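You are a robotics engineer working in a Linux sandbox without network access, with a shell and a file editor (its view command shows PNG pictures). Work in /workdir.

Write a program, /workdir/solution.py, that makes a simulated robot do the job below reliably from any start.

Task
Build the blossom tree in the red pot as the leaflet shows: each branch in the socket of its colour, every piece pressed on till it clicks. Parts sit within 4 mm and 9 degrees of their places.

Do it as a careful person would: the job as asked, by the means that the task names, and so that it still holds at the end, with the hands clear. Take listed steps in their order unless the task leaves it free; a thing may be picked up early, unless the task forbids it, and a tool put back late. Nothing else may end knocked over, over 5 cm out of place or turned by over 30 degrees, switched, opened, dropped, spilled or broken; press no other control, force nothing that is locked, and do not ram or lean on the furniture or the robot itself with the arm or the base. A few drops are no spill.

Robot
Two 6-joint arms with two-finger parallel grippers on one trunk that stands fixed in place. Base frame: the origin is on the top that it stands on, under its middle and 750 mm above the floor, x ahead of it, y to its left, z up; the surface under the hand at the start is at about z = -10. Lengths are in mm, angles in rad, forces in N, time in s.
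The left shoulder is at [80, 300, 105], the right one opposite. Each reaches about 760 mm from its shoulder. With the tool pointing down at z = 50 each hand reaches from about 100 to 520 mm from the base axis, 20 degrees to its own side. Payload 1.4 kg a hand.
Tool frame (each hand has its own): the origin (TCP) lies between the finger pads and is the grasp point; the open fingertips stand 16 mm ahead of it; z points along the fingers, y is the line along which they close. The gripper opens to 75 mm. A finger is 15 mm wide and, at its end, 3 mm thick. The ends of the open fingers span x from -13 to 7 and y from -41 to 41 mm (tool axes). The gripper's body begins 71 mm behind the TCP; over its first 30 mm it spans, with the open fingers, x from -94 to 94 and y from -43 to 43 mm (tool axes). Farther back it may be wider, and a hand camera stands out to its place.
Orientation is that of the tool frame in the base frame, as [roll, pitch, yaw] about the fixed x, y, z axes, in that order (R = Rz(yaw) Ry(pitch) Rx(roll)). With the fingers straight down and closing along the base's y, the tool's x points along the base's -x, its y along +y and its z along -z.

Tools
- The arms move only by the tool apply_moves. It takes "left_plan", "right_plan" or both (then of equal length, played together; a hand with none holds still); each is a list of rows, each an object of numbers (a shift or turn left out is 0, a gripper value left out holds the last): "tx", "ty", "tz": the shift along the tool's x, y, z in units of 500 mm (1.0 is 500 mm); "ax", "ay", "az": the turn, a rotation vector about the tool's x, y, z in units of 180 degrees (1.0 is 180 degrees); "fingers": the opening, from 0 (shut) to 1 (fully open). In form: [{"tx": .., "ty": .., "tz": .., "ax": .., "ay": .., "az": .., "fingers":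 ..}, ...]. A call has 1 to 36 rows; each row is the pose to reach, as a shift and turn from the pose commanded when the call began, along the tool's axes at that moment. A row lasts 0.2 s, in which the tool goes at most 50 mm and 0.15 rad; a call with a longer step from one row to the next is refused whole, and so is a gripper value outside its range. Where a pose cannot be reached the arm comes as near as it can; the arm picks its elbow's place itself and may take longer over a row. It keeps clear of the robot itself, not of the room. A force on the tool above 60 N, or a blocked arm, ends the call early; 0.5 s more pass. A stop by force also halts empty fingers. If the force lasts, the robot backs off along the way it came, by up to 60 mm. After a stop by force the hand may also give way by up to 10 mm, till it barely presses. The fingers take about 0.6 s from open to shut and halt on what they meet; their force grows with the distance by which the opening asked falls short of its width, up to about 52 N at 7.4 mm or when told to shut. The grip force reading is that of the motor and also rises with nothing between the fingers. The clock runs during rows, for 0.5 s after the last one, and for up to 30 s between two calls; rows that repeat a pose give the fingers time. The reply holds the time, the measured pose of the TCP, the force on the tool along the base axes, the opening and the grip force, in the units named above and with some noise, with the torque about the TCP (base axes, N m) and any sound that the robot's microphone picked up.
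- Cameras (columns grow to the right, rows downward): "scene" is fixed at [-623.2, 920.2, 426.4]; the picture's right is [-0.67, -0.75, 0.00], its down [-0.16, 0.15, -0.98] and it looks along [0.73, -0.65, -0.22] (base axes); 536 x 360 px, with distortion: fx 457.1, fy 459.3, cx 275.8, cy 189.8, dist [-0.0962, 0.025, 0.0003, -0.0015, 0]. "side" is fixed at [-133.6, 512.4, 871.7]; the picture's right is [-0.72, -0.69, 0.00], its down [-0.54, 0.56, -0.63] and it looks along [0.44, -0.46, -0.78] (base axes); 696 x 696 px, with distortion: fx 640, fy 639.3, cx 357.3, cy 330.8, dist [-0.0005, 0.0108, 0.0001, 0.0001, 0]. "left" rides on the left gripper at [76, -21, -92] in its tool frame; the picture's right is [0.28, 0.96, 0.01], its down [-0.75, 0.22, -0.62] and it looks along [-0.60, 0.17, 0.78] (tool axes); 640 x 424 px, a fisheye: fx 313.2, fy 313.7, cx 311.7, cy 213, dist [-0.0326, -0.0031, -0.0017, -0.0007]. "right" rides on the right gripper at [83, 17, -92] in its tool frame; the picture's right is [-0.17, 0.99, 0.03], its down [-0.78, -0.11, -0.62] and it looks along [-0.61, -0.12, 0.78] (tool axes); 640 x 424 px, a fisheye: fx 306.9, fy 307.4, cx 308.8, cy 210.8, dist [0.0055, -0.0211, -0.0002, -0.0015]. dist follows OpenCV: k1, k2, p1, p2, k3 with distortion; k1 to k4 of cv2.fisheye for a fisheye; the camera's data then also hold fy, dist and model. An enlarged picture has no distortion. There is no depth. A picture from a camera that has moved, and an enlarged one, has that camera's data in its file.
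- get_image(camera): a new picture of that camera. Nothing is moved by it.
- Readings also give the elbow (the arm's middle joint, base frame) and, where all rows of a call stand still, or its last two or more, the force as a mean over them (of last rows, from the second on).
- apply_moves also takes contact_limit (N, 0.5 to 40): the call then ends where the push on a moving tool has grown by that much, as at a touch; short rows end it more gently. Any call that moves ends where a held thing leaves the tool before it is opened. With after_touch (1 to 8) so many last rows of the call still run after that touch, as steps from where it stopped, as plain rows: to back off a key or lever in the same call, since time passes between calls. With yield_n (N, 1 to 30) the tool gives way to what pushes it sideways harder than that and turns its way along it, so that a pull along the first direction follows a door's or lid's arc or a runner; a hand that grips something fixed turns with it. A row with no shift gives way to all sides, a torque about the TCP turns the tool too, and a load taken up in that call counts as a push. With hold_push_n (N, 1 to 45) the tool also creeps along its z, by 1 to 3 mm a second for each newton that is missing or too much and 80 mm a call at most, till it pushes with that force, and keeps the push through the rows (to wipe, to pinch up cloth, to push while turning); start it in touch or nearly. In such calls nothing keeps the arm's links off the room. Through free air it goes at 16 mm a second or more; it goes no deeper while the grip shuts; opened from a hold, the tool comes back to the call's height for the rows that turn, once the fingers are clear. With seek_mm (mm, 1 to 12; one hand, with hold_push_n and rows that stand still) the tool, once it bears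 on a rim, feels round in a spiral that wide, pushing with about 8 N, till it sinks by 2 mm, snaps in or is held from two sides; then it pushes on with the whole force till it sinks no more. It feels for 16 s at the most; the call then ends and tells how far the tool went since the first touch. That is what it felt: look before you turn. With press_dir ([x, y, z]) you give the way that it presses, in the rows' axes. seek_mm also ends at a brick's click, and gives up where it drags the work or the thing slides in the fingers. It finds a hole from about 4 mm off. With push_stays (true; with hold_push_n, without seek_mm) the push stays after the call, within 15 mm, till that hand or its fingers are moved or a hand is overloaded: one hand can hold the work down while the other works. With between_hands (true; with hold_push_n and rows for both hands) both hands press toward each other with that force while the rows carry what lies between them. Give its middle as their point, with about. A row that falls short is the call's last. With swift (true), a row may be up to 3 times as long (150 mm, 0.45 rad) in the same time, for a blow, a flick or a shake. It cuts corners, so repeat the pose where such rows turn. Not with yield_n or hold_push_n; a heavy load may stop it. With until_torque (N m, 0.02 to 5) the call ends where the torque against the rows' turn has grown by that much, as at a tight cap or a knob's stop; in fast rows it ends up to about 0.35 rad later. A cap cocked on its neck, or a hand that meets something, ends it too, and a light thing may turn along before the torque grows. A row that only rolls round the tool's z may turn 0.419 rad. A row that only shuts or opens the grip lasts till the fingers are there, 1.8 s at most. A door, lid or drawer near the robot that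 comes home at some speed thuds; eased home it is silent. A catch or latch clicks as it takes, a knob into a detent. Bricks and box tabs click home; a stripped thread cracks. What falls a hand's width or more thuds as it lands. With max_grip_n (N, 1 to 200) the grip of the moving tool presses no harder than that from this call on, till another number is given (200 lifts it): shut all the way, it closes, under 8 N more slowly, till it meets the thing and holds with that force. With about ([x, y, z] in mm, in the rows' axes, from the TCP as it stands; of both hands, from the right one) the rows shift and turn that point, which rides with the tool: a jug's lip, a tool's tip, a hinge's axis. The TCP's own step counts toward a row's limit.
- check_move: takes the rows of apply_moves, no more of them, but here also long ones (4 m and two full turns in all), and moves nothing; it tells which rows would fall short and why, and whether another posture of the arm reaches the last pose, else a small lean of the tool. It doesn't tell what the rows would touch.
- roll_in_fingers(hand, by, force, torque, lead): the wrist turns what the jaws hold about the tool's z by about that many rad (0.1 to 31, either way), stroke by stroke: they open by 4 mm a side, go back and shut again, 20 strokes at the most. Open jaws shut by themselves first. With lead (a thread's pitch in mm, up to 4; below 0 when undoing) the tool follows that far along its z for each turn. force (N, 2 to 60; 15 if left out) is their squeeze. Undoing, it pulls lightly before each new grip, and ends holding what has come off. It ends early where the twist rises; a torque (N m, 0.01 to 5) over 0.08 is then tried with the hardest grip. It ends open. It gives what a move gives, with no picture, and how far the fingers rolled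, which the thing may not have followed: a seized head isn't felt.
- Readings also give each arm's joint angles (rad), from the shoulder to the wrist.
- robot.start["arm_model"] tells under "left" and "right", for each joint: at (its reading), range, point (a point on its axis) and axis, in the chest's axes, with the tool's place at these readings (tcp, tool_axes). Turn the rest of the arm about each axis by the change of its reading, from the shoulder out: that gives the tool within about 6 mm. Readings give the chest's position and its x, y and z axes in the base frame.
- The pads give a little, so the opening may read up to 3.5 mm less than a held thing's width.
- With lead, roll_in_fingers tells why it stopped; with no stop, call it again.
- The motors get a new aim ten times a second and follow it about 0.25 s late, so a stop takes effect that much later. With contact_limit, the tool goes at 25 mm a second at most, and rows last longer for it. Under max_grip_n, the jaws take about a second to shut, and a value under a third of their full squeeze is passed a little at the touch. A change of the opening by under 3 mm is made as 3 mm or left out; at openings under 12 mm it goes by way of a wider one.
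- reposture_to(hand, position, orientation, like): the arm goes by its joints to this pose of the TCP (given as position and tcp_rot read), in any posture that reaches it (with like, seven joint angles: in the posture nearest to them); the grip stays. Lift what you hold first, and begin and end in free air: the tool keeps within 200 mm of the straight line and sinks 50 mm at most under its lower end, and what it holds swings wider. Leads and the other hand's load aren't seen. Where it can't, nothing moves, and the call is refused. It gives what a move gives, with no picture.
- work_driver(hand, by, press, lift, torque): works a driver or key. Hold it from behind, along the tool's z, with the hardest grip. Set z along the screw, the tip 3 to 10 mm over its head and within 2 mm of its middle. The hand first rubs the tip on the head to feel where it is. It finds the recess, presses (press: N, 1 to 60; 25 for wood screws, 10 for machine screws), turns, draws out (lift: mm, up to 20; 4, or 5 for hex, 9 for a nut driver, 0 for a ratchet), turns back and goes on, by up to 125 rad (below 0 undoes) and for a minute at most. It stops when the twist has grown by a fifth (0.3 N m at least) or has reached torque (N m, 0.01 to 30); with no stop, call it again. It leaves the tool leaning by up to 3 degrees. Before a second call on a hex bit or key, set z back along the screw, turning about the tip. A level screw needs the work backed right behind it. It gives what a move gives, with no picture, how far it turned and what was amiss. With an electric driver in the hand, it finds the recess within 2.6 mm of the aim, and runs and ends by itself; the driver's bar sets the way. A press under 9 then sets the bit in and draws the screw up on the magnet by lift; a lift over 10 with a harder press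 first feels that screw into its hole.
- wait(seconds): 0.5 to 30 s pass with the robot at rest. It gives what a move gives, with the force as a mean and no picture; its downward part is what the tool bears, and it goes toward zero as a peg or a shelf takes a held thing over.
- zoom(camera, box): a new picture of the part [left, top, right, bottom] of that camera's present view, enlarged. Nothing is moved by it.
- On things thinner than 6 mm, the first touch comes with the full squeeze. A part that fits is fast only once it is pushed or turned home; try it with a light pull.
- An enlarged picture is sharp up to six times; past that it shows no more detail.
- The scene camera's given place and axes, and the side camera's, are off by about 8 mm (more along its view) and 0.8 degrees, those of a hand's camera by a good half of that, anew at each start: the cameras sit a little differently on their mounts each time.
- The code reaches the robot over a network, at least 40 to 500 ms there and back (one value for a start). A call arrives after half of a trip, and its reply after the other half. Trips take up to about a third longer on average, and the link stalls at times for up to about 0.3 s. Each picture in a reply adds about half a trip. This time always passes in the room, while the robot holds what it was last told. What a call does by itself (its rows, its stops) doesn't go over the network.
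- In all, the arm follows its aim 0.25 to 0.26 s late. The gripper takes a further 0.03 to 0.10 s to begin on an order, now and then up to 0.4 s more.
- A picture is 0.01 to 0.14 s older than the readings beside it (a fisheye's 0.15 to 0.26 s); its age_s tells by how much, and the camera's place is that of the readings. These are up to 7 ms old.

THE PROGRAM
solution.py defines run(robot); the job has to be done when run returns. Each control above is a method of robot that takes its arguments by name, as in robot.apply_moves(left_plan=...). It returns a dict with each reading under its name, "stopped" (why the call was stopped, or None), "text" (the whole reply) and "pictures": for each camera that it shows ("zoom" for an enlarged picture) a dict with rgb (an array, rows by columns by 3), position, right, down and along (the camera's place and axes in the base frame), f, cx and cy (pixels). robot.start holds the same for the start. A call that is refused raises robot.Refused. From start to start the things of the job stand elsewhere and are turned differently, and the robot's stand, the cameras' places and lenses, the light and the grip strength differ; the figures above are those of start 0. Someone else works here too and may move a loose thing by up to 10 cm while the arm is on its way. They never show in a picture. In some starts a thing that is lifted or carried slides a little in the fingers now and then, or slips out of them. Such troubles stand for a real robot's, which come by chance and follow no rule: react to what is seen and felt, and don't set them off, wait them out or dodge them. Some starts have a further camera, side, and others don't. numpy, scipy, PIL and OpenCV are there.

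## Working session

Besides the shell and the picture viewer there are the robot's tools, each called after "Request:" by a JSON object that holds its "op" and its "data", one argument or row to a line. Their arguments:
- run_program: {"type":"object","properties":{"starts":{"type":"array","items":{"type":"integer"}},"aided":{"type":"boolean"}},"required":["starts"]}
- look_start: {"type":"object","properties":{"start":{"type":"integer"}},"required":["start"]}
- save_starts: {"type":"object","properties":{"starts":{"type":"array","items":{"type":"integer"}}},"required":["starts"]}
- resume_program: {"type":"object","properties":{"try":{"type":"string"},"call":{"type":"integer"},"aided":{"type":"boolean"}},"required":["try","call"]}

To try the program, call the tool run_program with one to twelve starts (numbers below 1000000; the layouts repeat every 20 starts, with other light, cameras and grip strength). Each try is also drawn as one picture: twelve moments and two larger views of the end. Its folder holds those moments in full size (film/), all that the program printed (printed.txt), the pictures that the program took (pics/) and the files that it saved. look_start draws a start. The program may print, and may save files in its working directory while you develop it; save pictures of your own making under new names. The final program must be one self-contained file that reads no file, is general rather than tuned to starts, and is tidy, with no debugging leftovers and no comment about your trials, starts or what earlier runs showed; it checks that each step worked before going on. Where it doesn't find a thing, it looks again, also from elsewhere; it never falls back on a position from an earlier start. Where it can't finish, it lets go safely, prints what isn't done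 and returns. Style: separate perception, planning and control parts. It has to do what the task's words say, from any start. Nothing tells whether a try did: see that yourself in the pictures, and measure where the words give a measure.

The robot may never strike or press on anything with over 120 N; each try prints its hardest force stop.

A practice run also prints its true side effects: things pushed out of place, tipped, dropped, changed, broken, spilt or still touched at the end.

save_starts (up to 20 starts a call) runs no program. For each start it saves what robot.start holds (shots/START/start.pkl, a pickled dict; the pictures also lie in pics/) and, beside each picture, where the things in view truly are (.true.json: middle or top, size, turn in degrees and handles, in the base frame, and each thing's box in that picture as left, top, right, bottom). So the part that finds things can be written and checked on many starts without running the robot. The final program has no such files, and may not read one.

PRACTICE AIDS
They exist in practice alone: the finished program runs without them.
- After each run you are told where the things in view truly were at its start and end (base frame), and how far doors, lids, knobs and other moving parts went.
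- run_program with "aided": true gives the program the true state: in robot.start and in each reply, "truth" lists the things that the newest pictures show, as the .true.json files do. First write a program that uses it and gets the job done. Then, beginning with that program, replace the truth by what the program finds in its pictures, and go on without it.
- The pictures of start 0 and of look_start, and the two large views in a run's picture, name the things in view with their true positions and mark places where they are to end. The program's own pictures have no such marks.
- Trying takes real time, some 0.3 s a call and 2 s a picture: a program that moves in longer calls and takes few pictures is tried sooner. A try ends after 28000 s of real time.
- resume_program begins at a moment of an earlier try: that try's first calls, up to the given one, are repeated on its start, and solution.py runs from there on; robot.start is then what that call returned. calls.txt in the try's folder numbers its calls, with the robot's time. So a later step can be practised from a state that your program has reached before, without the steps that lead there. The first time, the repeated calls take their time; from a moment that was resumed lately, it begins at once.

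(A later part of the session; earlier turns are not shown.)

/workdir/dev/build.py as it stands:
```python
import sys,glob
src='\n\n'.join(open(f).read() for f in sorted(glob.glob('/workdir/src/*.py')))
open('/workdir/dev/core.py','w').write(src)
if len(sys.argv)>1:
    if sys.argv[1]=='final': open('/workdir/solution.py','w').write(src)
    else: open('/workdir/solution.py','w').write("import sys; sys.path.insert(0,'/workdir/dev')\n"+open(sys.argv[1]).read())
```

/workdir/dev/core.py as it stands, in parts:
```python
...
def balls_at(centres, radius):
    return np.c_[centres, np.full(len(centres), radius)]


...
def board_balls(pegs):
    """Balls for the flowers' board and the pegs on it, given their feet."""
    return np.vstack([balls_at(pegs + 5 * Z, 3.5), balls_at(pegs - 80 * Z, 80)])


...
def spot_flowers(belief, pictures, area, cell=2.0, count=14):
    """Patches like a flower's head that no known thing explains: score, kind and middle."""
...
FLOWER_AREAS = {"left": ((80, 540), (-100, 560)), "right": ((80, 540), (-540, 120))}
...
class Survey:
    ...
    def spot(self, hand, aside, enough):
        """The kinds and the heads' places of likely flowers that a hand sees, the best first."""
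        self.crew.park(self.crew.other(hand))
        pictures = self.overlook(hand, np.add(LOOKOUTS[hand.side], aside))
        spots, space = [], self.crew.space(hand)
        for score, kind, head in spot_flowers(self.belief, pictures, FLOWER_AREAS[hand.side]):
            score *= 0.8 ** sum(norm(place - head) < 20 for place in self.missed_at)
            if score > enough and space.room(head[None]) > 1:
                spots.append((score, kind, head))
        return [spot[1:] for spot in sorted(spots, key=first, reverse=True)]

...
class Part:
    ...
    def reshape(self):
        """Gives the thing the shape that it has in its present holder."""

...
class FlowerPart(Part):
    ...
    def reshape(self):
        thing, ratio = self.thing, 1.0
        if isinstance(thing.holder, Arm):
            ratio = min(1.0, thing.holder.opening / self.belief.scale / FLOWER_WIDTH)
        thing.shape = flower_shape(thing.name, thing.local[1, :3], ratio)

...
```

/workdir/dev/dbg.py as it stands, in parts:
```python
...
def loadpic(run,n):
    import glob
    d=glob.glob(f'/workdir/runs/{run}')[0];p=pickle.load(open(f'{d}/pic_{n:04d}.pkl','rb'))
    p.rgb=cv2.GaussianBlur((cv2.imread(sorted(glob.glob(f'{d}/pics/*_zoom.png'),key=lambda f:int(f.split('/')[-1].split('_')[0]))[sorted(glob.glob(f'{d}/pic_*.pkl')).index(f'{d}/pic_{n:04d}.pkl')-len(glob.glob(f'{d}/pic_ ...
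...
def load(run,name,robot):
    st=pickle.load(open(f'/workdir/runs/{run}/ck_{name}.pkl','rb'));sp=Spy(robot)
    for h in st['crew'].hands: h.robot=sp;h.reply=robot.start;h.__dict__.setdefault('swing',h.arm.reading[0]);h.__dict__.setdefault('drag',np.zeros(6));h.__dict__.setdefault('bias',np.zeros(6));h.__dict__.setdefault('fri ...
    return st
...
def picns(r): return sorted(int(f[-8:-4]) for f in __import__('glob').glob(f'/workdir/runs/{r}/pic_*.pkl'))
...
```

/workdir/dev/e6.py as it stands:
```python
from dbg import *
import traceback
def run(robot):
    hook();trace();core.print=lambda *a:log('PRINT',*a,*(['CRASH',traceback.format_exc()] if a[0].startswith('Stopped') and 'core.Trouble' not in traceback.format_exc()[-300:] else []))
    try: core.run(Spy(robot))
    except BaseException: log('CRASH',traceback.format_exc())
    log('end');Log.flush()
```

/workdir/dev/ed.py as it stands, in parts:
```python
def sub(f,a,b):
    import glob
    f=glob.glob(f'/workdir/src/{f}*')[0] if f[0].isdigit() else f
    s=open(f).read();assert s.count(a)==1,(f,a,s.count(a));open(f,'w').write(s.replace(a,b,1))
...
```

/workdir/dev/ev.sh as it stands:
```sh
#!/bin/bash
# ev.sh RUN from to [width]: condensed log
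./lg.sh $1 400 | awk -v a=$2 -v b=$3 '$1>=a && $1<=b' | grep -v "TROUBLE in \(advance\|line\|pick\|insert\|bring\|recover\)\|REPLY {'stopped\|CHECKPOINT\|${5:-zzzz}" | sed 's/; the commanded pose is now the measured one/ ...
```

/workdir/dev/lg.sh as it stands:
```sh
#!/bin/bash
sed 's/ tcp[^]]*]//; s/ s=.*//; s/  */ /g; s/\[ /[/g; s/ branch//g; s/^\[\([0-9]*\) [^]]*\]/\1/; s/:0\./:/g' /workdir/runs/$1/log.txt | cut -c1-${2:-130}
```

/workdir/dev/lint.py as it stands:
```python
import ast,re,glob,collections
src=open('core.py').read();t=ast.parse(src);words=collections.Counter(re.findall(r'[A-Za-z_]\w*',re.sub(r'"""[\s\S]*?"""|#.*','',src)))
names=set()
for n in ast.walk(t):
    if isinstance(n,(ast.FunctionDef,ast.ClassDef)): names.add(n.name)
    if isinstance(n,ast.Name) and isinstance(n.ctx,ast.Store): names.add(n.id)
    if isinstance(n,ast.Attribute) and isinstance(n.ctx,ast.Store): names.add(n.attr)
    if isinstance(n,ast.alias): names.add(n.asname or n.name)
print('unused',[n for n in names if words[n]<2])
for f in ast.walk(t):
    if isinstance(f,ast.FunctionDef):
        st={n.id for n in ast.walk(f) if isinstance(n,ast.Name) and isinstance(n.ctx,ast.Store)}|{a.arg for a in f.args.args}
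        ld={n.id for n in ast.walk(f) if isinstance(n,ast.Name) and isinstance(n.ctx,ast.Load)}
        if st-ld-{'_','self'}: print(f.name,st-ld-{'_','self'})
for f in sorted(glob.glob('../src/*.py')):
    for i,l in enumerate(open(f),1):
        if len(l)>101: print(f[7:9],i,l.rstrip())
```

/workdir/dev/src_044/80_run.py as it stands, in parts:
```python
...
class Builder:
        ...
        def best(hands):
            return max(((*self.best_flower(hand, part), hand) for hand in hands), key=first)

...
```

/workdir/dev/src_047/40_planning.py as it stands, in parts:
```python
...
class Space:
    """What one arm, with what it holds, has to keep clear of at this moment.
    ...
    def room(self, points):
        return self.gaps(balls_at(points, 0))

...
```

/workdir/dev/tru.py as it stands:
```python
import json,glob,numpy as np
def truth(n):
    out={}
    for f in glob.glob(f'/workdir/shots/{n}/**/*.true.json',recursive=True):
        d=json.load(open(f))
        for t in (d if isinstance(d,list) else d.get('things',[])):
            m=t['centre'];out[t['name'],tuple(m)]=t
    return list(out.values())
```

```bash
cd /workdir/dev; ./ev.sh 050_start1080 15 400 150 "path\| line\|locate\| see [0-9]" | uniq | head -70
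```

```text
41 POT [275.14 131.36 36.17 0.04 0.18 12.07] -8.145843364131325 0.9984627627395822
96 find_flowers 0/1
96 PART 18 bl trunk (left)
96 best_flower None 0 None
96 PRINT bl trunk (left): no bl can be gripped
151 find_flowers 0/1
151 best_flower None 0 None
151 PRINT bl trunk (left): no bl can be gripped
206 find_flowers 0/1
206 best_flower None 0 None
206 PRINT bl trunk (left): no bl can be gripped
261 find_flowers 0/1
261 best_flower None 0 None
261 PRINT bl trunk (left): no bl can be gripped
317 find_flowers 0/1
317 best_flower None 0 None
317 PRINT bl trunk (left): no bl can be gripped
372 find_flowers 0/1
372 best_flower None 0 None
372 PRINT bl trunk (left): no bl can be gripped
```

```bash
cd /workdir/dev; sed -n '/^class Space/,/^def plan_path/p' ../src/40_planning.py; sed -n '/^def rate_tools/,/^def rate_presses/p' ../src/40_planning.py; cat > q.py <<'E'
from dbg import *
run='050_start1080';ns=[k for k in picns(run) if 41<k][:7];P=[loadpic(run,k) for k in ns];B=P[-1].arm.belief
for p in P: p.arm=P[-1].arm
sp=Space(B,P[-1].arm)
for s in sorted(spot_flowers(B,P,FLOWER_AREAS['right']),key=first)[::-1][:3]: print(s,sp.room(s[2][None]))
print(B.pegs.round().tolist())
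E
python3 q.py
```

```text
class Space:
    """What one arm, with what it holds, has to keep clear of at this moment.

    A wary space counts gaps the less, the farther from the fingertips they are, as a grip that is
    slightly askew shifts those parts the most.
    """

    def __init__(self, belief, arm, opening=None, ignore=(), wary=False):
        self.arm, self.table, self.boxes, self.clumps = arm, belief.table, list(belief.fixtures), []
        self.hand = hand_balls(arm.opening if opening is None else opening, arm.mount[:3, 3])
        for thing in belief.things:
            if thing in ignore:
                continue
            balls, frame = thing.balls(), thing.pose()
            self.boxes += [(frame @ pose(at=belief.scale * middle[:3, 3]), belief.scale * half)
                           for middle, half in thing.shape.boxes]
            if thing.holder is arm:
                self.hand = np.vstack([self.hand, moved_balls(thing.local, balls)])
            elif len(balls):
                self.clumps.append(moved_balls(frame, balls))
        self.opaque, self.wary = list(self.clumps), wary
        if len(belief.pegs):
            self.clumps.append(board_balls(belief.pegs))
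        for other in belief.arms:
            if other is not arm and other not in ignore:
                hand = hand_balls(other.opening, other.mount[:3, 3])
                body = arm_balls(other, other.joints(), hand)
                self.opaque += body
                self.clumps += [balls + [0, 0, 0, 20] for balls in body]
        middles = [clump[:, :3].mean(0) for clump in self.clumps]
        self.bounds = [(m, (norm(c[:, :3] - m, axis=1) + c[:, 3]).max())
                       for m, c in zip(middles, self.clumps)]

    def gaps(self, balls):
        """The clearance of each ball."""
        centres, radii = balls[:, :3], balls[:, 3]
        gaps = np.minimum(centres[:, 2] - self.table - radii, FAR)
        for middle, half in self.boxes:
            beyond = abs(carry(inverse(middle), centres)) - half
            gaps = np.minimum(gaps, norm(np.maximum(beyond, 0), axis=1) - radii)
        for clump, (middle, radius) in zip(self.clumps, self.bounds):
            near = cdist(centres, [middle])[:, 0] - radii - radius < gaps
            if near.any():
                gaps[near] = np.minimum(gaps[near], ball_gaps(balls[near], clump))
        return gaps

    def room(self, points):
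        return self.gaps(balls_at(points, 0))

    def leeway(self, joints):
        """How far each posture keeps the arm from itself; negative too near a joint's limit."""
        foot, upper, *_, hand = arm_balls(self.arm, joints, self.hand)
        own = [ball_gaps(b, h).min() - 8 for h, b in zip(hand, np.concatenate([foot, upper], 1))]
        return np.where(self.arm.room(joints) > JOINT_MARGIN / 2,
                        np.minimum(own, unfolded(joints - self.arm.offset)), -FAR)

    def gap(self, joints):
        """The least gap between the arm and its surroundings in each posture."""
        moving = np.concatenate(arm_balls(self.arm, joints, self.hand)[1:], 1)
        gaps = self.gaps(moving.reshape(-1, 4)).reshape(moving.shape[:2])
        if self.wary:
            gaps[:, -len(self.hand):] /= np.maximum(1, norm(self.hand[:, :3], axis=1) / 45)
        return gaps.min(1)

    def clearance(self, joints):
        joints = np.atleast_2d(joints)
        return np.where(self.leeway(joints) > 0, self.gap(joints), -FAR)

    def in_sight(self, eye, target, spare):
        """Whether nothing stands between an eye and the surroundings of a target."""
        near = target + spare * unit(eye - target)
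        ray = ball_row([*near, 4], [*eye, 1], 30)
        return all(ball_gaps(ray, clump).min() > 0 for clump in self.opaque)


def plan_path(space, start, goal, gap, rng, rounds):
def rate_tools(space, tools, rise, weights=1.0):
    """Rates tool poses to work at, from 0 (unusable) to their weights."""
    arm = space.arm
    joints = arm.joints_for(tools)
    room = np.minimum(arm.room(joints), arm.room(arm.joints_for(raised(tools, rise))))
    bent = np.clip((joints[:, 2] - JOINT_LOW[2] - 0.3) / 0.3, 0, 1)
    usable = (room > JOINT_MARGIN) & (abs(joints[:, 4]) < 1.1)
    ratings = np.where(usable, weights * np.tanh(room / 0.17) * bent, 0)
    ratings[ratings > 0] *= np.clip(space.leeway(joints[ratings > 0]) / 6, 0, 1)
    chosen = np.flatnonzero(ratings)
    for i, gap in zip(chosen, np.minimum(space.gap(joints[chosen]), AMPLE)):
        if gap > 1:
            gap = min(gap, way_out(space, tools[i], gap)[0])
        ratings[i] *= max(gap - 1, 0) / (AMPLE - 1)
    return ratings


def novelty(tools, tried):
    """Rates from 0 to 1 how unlike some poses are to those that were tried in vain."""
    return np.prod([np.tanh(0.1 + norm(turn_vector(inverse(bad) @ tools), axis=1) / 0.4)
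                    for bad in tried], 0)


def rate_presses(space, point, force):
(np.float64(0.6970119935938038), 'blossom', array([ 306.  , -234.  ,    5.83])) [-0.5]
(np.float64(0.38652803631658206), 'sprig', array([ 302.  , -230.  ,   19.81])) [10.93]
(np.float64(0.27179402761291854), 'blossom', array([ 538.  , -222.  ,   19.81])) [0.]
[[286.0, -302.0, 2.0], [416.0, -110.0, 2.0], [354.0, -112.0, 2.0], [336.0, -304.0, 2.0], [434.0, -288.0, 2.0], [306.0, -116.0, 2.0], [356.0, -178.0, 2.0], [400.0, -156.0, 2.0], [304.0, -236.0, 2.0], [322.0, -350.0, 2.0], [308.0, -180.0, 2.0], [412.0, -246.0, 2.0], [348.0, -242.0, 2.0], [378.0, -352.0, 2.0]]
```

```bash
cd /workdir/dev; sed -n '/^def overlean/,/^def rate_pressing/p' ../src/40_planning.py | head -40; grep -n "def laid_down" -A14 ../src/40_planning.py | head -0; grep -n "^[A-Z_, ]* = " ../src/40_planning.py; sed -n '/^def hand_balls/,/^def arm_balls/p' ../src/10_robot.py; cat > q.py <<'E'
from ed import *
sub('60','space.room(head[None]) > 1','space.room(head[None] + 6 * Z) > 1')
sub('20','balls_at(pegs - 80 * Z, 80)','balls_at(pegs - 83 * Z, 80)')
E
python3 q.py; python3 build.py e9.py
```

```text
def overlean(down, grips):
    """By how much the tool would lean too far if a direction in a thing's axes pointed down."""
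    return np.maximum(angle_between(down, grips[..., :3, 2]) - FLATTEST, 0)


def laid_down(thing, down, grips):
    """Tool poses over a place on the table that turn a side of a thing down as far as may be."""
    down, balls = towards(down, grips[..., :3, 2], overlean(down, grips)) @ down, thing.balls()
    rotation = towards(down, -Z, angle_between(down, -Z))
    at = -rotation @ thing.shape.centre * thing.belief.scale
    at[..., 2] = (down @ balls[:, :3].T + balls[:, 3]).max(-1)
    return pose(rotation, at) @ grips


def way_out(space, tool, enough=AMPLE):
    """The straight way back from a tool pose that keeps most clear: its clearance and the way."""
    back, best = -tool[:3, 2], (-np.inf, None)
    for way in 40 * unit(np.array([Z + back, Z, back, back + tool[:3, 0]])):
        along = space.clearance(space.arm.joints_for(pose(at=np.outer([0.25, 0.5, 1], way)) @ tool))
        best = max(best, (min(along.min(), 0.7 * along[-1]), way), key=first)
        if best[0] >= enough and along[-1] > 11:
            break
    return best


def strain(arm, joints, point, force):
    """How far past the joints their aims have to lie for a force at a point."""
    frames, torques = [arm.base @ frame for frame in links(joints)], []
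    for frame, axis, pivot in zip(frames, JOINT_AXES, JOINT_POINTS):
        lever = point - frame[..., :3, :3] @ pivot - frame[..., :3, 3]
        torques.append((np.cross(lever, force) * (frame[..., :3, :3] @ axis)).sum(-1))
    return np.stack(torques, -1) / JOINT_STIFFNESS


def rate_pressing(space, tools, point, force):
5:FAR = 40.0  # clearances beyond this are not told apart
6:AMPLE = 7.5  # a clearance that is as good as any for close work
7:JOINT_MARGIN = 0.05
8:FLATTEST = 42 * DEG  # the tool's greatest lean when it lays something on the table
def hand_balls(opening, camera_at):
    """Balls that cover the fingers, the gripper's body and the camera, in the tool's frame."""
    rows = []
    for z in (14.5, 11.5, 8, 4, -1, -7, -14, -22, -32, -44, -60):
        front, back, thick = finger_section(z)
        r, count = thick / 2, int((front - back) / (1.3 * thick)) + 1
        for y in (opening / 2 + r, -opening / 2 - r):
            rows.append(ball_row([front - r, y, z, 1.15 * r], [back + r, y, z, 1.15 * r], count))
    rows += [ball_row([x, -32, -86, 20], [x, 32, -86, 20], 4) for x in (-10, -44, -78)]
    lens = np.r_[camera_at + [8, 0, -8], 20]
    rows += [ball_row([5, 0, -105, 12], lens - [12, 0, 5, 7], 5), [lens]]
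    return np.vstack(rows)
```

Request:
{"op": "resume_program", "data": {
  "try": "048_start1080",
  "call": 1136,
  "aided": true
}}

```text
start 1080: the program ran to its end; ended at 3376 s after 144 calls; force stops 0; side effects: none; picture: runs/051_start1080/film.png
truly, at the start (base frame, mm): tree trunk middle [414.0, 143.0, 73.0], turned -88.0 degrees; red banded branch middle [276.0, 419.0, 30.0], turned -60.0 degrees; blue banded branch middle [373.0, 289.0, 30.0], turned 67.0 degrees; white banded branch middle [369.0, 429.0, 30.0], turned -136.0 degrees; green banded branch middle [280.0, 294.0, 30.0], turned 140.0 degrees; yellow blossom middle [305.0, -120.0, 11.0], turned -82.0 degrees; yellow blossom middle [405.0, -253.0, 11.0], turned -94.0 degrees; yellow blossom middle [298.0, -240.0, 11.0], turned -99.0 degrees; yellow blossom middle [371.0, -357.0, 11.0], turned -71.0 degrees; green leaf sprig middle [280.0, -304.0, 11.0], turned -97.0 degrees; yellow blossom middle [414.0, -118.0, 11.0], turned -102.0 degrees; yellow blossom middle [305.0, -185.0, 11.0], turned -88.0 degrees; green leaf sprig middle [330.0, -307.0, 11.0], turned -79.0 degrees; yellow blossom middle [342.0, -247.0, 11.0], turned -94.0 degrees; yellow blossom middle [426.0, -294.0, 11.0], turned -78.0 degrees; green leaf sprig middle [352.0, -183.0, 11.0], turned -91.0 degrees
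truly, at the end (base frame, mm): tree trunk middle [293.0, 130.0, 94.0], turned -80.0 degrees; red banded branch middle [264.0, 53.0, 92.0], turned -81.0 degrees; blue banded branch middle [244.0, 192.0, 102.0], turned -80.0 degrees; white banded branch middle [350.0, 90.0, 118.0], turned -82.0 degrees; green banded branch middle [332.0, 184.0, 128.0], turned -81.0 degrees; yellow blossom middle [389.0, 65.0, 149.0], turned -27.0 degrees; yellow blossom middle [215.0, 232.0, 133.0], turned -80.0 degrees; yellow blossom middle [289.0, 44.0, 129.0], turned 2.0 degrees; yellow blossom middle [248.0, 3.0, 123.0], turned 0.0 degrees; green leaf sprig middle [237.0, 60.0, 117.0], turned -73.0 degrees; yellow blossom middle [289.0, 104.0, 164.0], turned -133.0 degrees; yellow blossom middle [277.0, 151.0, 176.0], turned -73.0 degrees; green leaf sprig middle [336.0, 66.0, 143.0], turned 3.0 degrees; yellow blossom middle [222.0, 176.0, 139.0], turned -4.0 degrees; yellow blossom middle [365.0, 112.0, 154.0], turned -30.0 degrees; green leaf sprig middle [354.0, 168.0, 152.0], turned -17.0 degrees
```

```bash
cd /workdir/dev; ./ev.sh 051_start1080 15 400 150 "path\| line\|locate\| see [0-9]" | uniq | head -70
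```

```text
41 POT [277.65 130.78 35.54 0.07 0.15 11.64] -8.718349675828371 0.99731416845057
55 find_flowers 1/1
57 see True [304. -234. 25. -179. -0. 133.] lean 179
57 PART 18 bl trunk (left)
57 best_flower None 0 None
57 best_flower right 1.2e-07 [303. -233. 14.]
57 RELAY [200. -120. -8.65 0. 0. 0. ] [-0. -0. -1.]
57 best_flower right 1.2e-07 [303. -233. 14.]
59 see True [305. -234. 26. -179. 0. 134.] lean 179
61 see True [305. -234. 26. -180. 0. 134.] lean 180
67 grip r F[1 -2 6] op24.8 g13 
69 see False [308. -234. 40. -179. -0. 134.] lean 179
69 pick DONE False local[6.9 0.3 2.7 37.7 -18.3 -65.6]
69 turn_seat right 0.81
71 bring DONE off[-4.1 -13.3 36.7 -97.3 28.5 -32.6] False local[6.9 0.3 2.7 37.7 -18.3 -65.6]
72 watch off[-3.2 -13. 31.5 -97.1 20.3 -29.4]
74 watch off[-5.7 -9.7 29.3 -96.9 21. -24.2]
76 feel_down r F[-1 -1 -2] op23.8 g7 off[-3. -10.2 20.5 -97.2 20.4 -23.5]
77 press r [205. -126. 21. 180. 42. -68.] d [-1.7 -2.4 -17.3] (7, 0.08) st [0. 0. 0. 0. -0.01 -0. ]
78 push [-1. 0. 1.] 23.8 off[-2.6 -11.4 17.1 -97.2 20.6 -23.8] tip [-0.6 -0.9 -1.1] [-0.1 0.3 -0.1] oth 0.2
79 push [0. 1. -1.] 23.8 off[-2.4 -11.5 17.2 -97.2 20.5 -23.9] tip [-0.4 -0.9 -1. ] [-0.1 0.2 -0.1] oth 1.2
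79 insert DONE off[-2.4 -11.5 17.2 -97.2 20.5 -23.9] False local[10.1 -0.4 6.9 39.3 -13.9 -75.3]
80 grip r F[-2 0 -1] op41.6 g0 off[-2.4 -11.5 17.2 -97.2 20.5 -23.9]
82 see False [206. -130. 8. -97. 21. 21.] lean 97
82 TROUBLE in release the bl did not stay as it was put
82 PRINT bl trunk (left): the bl did not stay as it was put
97 find_flowers 1/1
99 see True [210. -141. -4. 50. 28. -169.] lean 55
99 best_flower left 0.089 [204. -133. 3.]
103 see True [210. -140. -3. 49. 29. -169.] lean 55
105 see True [210. -140. -3. 49. 29. -169.] lean 55
107 grip l F[-2 6 1] op25.4 g5 
109 see True [208. -137. 10. 48. 30. -170.] lean 55
109 pick DONE False local[-11.6 0.1 19.7 -142.1 -20.3 -66.9]
109 turn_seat left 0.39
112 bring DONE off[2.5 0.3 15.2 0.3 0. 0.3] False local[-11.6 0.1 19.7 -142.1 -20.3 -66.9]
114 watch off[2.8 0.9 14.5 0.1 -0.3 0.8]
117 watch off[1.8 0.3 13.8 -0.1 0.2 0.5]
119 feel_down l F[1 -1 0] op29.0 g8 off[0.5 -1.4 3.4 -0.3 -0.4 -0.1]
120 press l [263. 151. 190. -179. -42. 11.] d [-7.1 -0.9 -13.7] (7, 0.08) st [-0. 0.01 0.02 0.02 -0.09 0. ]
121 push [0. -0. 3.] 29.0 off[-1.9 -0.1 0.5 -0.3 0.6 -0.3] tip [-0.7 -1. -1.6] [-0.4 0.4 -0.2] oth 0.6
122 push [0. -2. 6.] 29.0 off[-2.1 0.1 -0. -0.1 0.6 -0.1] tip [-0.9 -1.1 -2.1] [-0.4 0.6 -0. ] oth 1.3
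123 push [1. -0. 1.] 29.0 off[-1.2 -0.7 1.6 -0.5 0.3 -0.1] tip [-0.1 -0.5 -0.5] [-0.2 0.1 -0.1] oth 1.0
125 watch off[-0.1 -0.3 1.9 -0.2 0.2 0.3]
125 insert DONE off[-0.1 -0.3 1.9 -0.2 0.2 0.3] False local[-11.5 0.4 19.6 -142. -20.3 -67.3]
126 grip l F[0 0 0] op42.2 g0 off[-0. 0. -0. -0. 0. 0.]
129 watch off[0.3 -0.3 1.7 0.3 0.1 0.4]
129 release DONE off[0.3 -0.3 1.7 0.3 0.1 0.4] False local[-6.9 24.1 131.3 0.3 0.1 60.4]
131 choose_press 40 left None
134 watch off[0.2 -0.3 1.6 0.3 0.1 0.3]
137 press l [268. 152. 208. -173. 20. 162.] d [-3.6 2.6 -2.5] (7, 0.08) st [-0. 0.11 0.14 0.18 0.06 0.02]
138 push [-1. -0. 10.] 0.0 off[0.2 -0.3 1.6 0.3 0.1 0.3] tip [0.3 1.5 -1.9] [0.7 -0. 0. ] oth 0.6
139 REPLY {'heard': 'snap'}
139 push [-1. -0. 11.] 0.0 off[0.2 -0.3 1.6 0.3 0.1 0.3] tip [-0.4 2. -3.4] [0.9 0.3 -0. ] oth 0.0
140 push [-2. 2. -0.] 0.0 off[0.2 -0.3 1.6 0.3 0.1 0.3] tip [0.3 0.4 -1.3] [0.5 -0. -0.1] oth 1.0
143 watch off[0. 0.1 1.2 0.2 -0.1 0.1]
143 push_home DONE off[0. 0.1 1.2 0.2 -0.1 0.1] True local[-7.3 24.1 130.9 0.2 -0.1 60.1]
144 end
```

```bash
cd /workdir/dev; diff -rq ../src src_047; ls ../runs | tail -4; cat leaf.py | cut -c1-240 | head -30
```

```text
Files ../src/20_kit.py and src_047/20_kit.py differ
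Files ../src/60_job.py and src_047/60_job.py differ
Files ../src/70_fitting.py and src_047/70_fitting.py differ
Files ../src/80_run.py and src_047/80_run.py differ
048_start8087
049_start1080
050_start1080
051_start1080
import pickle,json,cv2,numpy as np
Z=pickle.load(open('runs/003_start5/z.pkl','rb'))
j=json.load(open('runs/002_start5/pics/001_zoom.json'))
K=lambda p:np.array([[p['f'],0,p['cx']],[0,p['f'],p['cy']],[0,0,1]])
j2=json.load(open('runs/002_start5/pics/002_zoom.json'))
c=[np.linalg.inv(K(j))@[*p,1] for p in [(15,343),(532,18),(686,422)]]+[np.linalg.inv(K(j2))@[47,521,1]]
c=np.float32([p[:2] for p in c])
W,H=1600,1250
Hm=cv2.getPerspectiveTransform(c,np.float32([[0,0],[W,0],[W,H],[0,H]]))
out=np.zeros((H,W,3),np.uint8)
for z in Z:
    w=cv2.warpPerspective(z['rgb'],Hm@np.linalg.inv(K(z)),(W,H),flags=cv2.INTER_CUBIC)
    m=cv2.erode(cv2.warpPerspective(np.ones((696,696),np.uint8),Hm@np.linalg.inv(K(z)),(W,H)),np.ones((7,7)))
    out[m>0]=w[m>0]
cv2.imwrite('view/leaf.png',out[...,::-1])
```

```bash
cd /workdir/dev; ls ../view/leaf.png; rm -f ../view/a.png; cat > leafcheck.py <<'E'
import cv2,glob,json,sys,numpy as np
from multiprocessing import Pool
ref=cv2.resize(cv2.imread('/workdir/view/leaf.png'),(440,344),interpolation=cv2.INTER_AREA)
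def job(d):
    sift=cv2.SIFT_create();k0,d0=sift.detectAndCompute(ref,None);best=(0,ref*0)
    fs=[f for f in sorted(glob.glob(d+'/pics/*_zoom.json')) if int(f.split('/')[-1].split('_')[0])<104]
    for f in [f for f in fs if json.load(open(f))['position'][1]<0 and json.load(open(f))['f']<400]:
        im=cv2.imread(f[:-4]+'png');k,de=sift.detectAndCompute(im,None)
        m=[a for a,b in cv2.BFMatcher().knnMatch(de,d0,k=2) if a.distance<.75*b.distance]
        if len(m)<12: continue
        H,i=cv2.findHomography(np.float32([k[a.queryIdx].pt for a in m]),np.float32([k0[a.trainIdx].pt for a in m]),cv2.RANSAC,3)
        if H is not None and i.sum()>best[0]: best=(i.sum(),cv2.warpPerspective(im,H,(440,344),flags=cv2.INTER_CUBIC))
    im=best[1];im=np.clip(im*(235/np.maximum(np.percentile(im.reshape(-1,3),85,0),1)),0,255).astype(np.uint8)
    cv2.putText(im,d.split('start')[-1],(300,22),0,.7,(255,0,0),2);return im
if __name__=='__main__':
    ims=[ref]+Pool(2).map(job,[f'/workdir/runs/{sys.argv[1]}_start{n}' for n in sys.argv[2:]]);ims+=[ref*0]*(-len(ims)%3)
    cv2.imwrite('/workdir/view/a.png',np.vstack([np.hstack(ims[i:i+3]) for i in range(0,len(ims),3)]))
E
python3 leafcheck.py 048 1080 2081 30082 400083 5084 60085 700086 8087
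```

```text
../view/leaf.png
```

View /workdir/view/a.png

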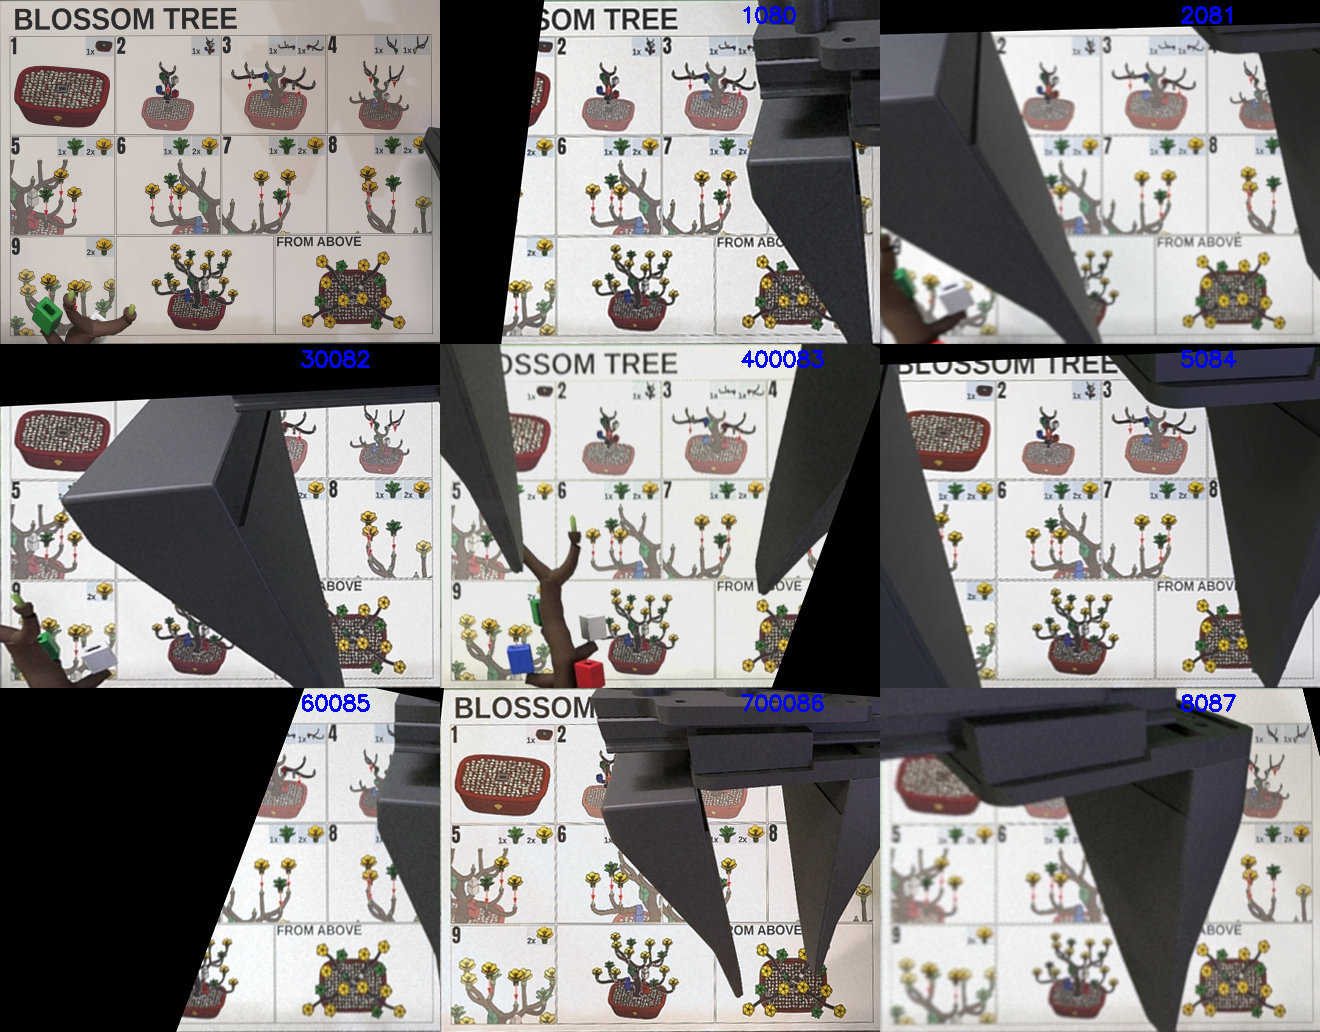

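```bash
cd /workdir/dev; python3 build.py; grep -n "find_flowers\|look_at" mock.py | cut -c1-240; python3 lint.py; timeout 500 python3 mock.py 25 2>&1 | tail -4 | cut -c1-300
```

```text
32:    b.survey.find_flowers=ff
unused []
             ~~~~~~~~~~~~~~~~~~~~~~~~~~~~~~~^^^^^^^^^^^^^^^^^^^^^^^^^^^^^^^^^^^^^^^^^^^^^^^^^^^^
    raise value
TypeError: 'NoneType' object is not iterable
```

```bash
cd /workdir/dev; sed -i 's/^    b.survey.find_flowers=ff$/    b.survey.find_flowers=lambda f:ff(f) or []/' mock.py; grep -n "find_flowers" mock.py; timeout 550 python3 mock.py 25 27 2>&1 | tail -4 | cut -c1-300
```

```text
32:    b.survey.find_flowers=lambda f:ff(f) or []
25 turn-12 lllllrrrrrlrrrrrrrr 171s robot 978s
27 turn0 rllllrrrrrrrrr>[ 160. -140.]rrlrr 122s robot 971s
```

```bash
cd /workdir/dev; rm -rf src_052; cp -r ../src src_052; python3 build.py final; cd ..; python3 -c "import solution; print(solution.run)"; grep -c "workdir\|pickle\|open(" solution.py; md5sum solution.py; ls runs | tail -2
```

```text
<function run at 0x7f6d3f8b02c0>
0
4a71d9b4c355f2ac77889aff4f2e71c5  solution.py
050_start1080
051_start1080
```

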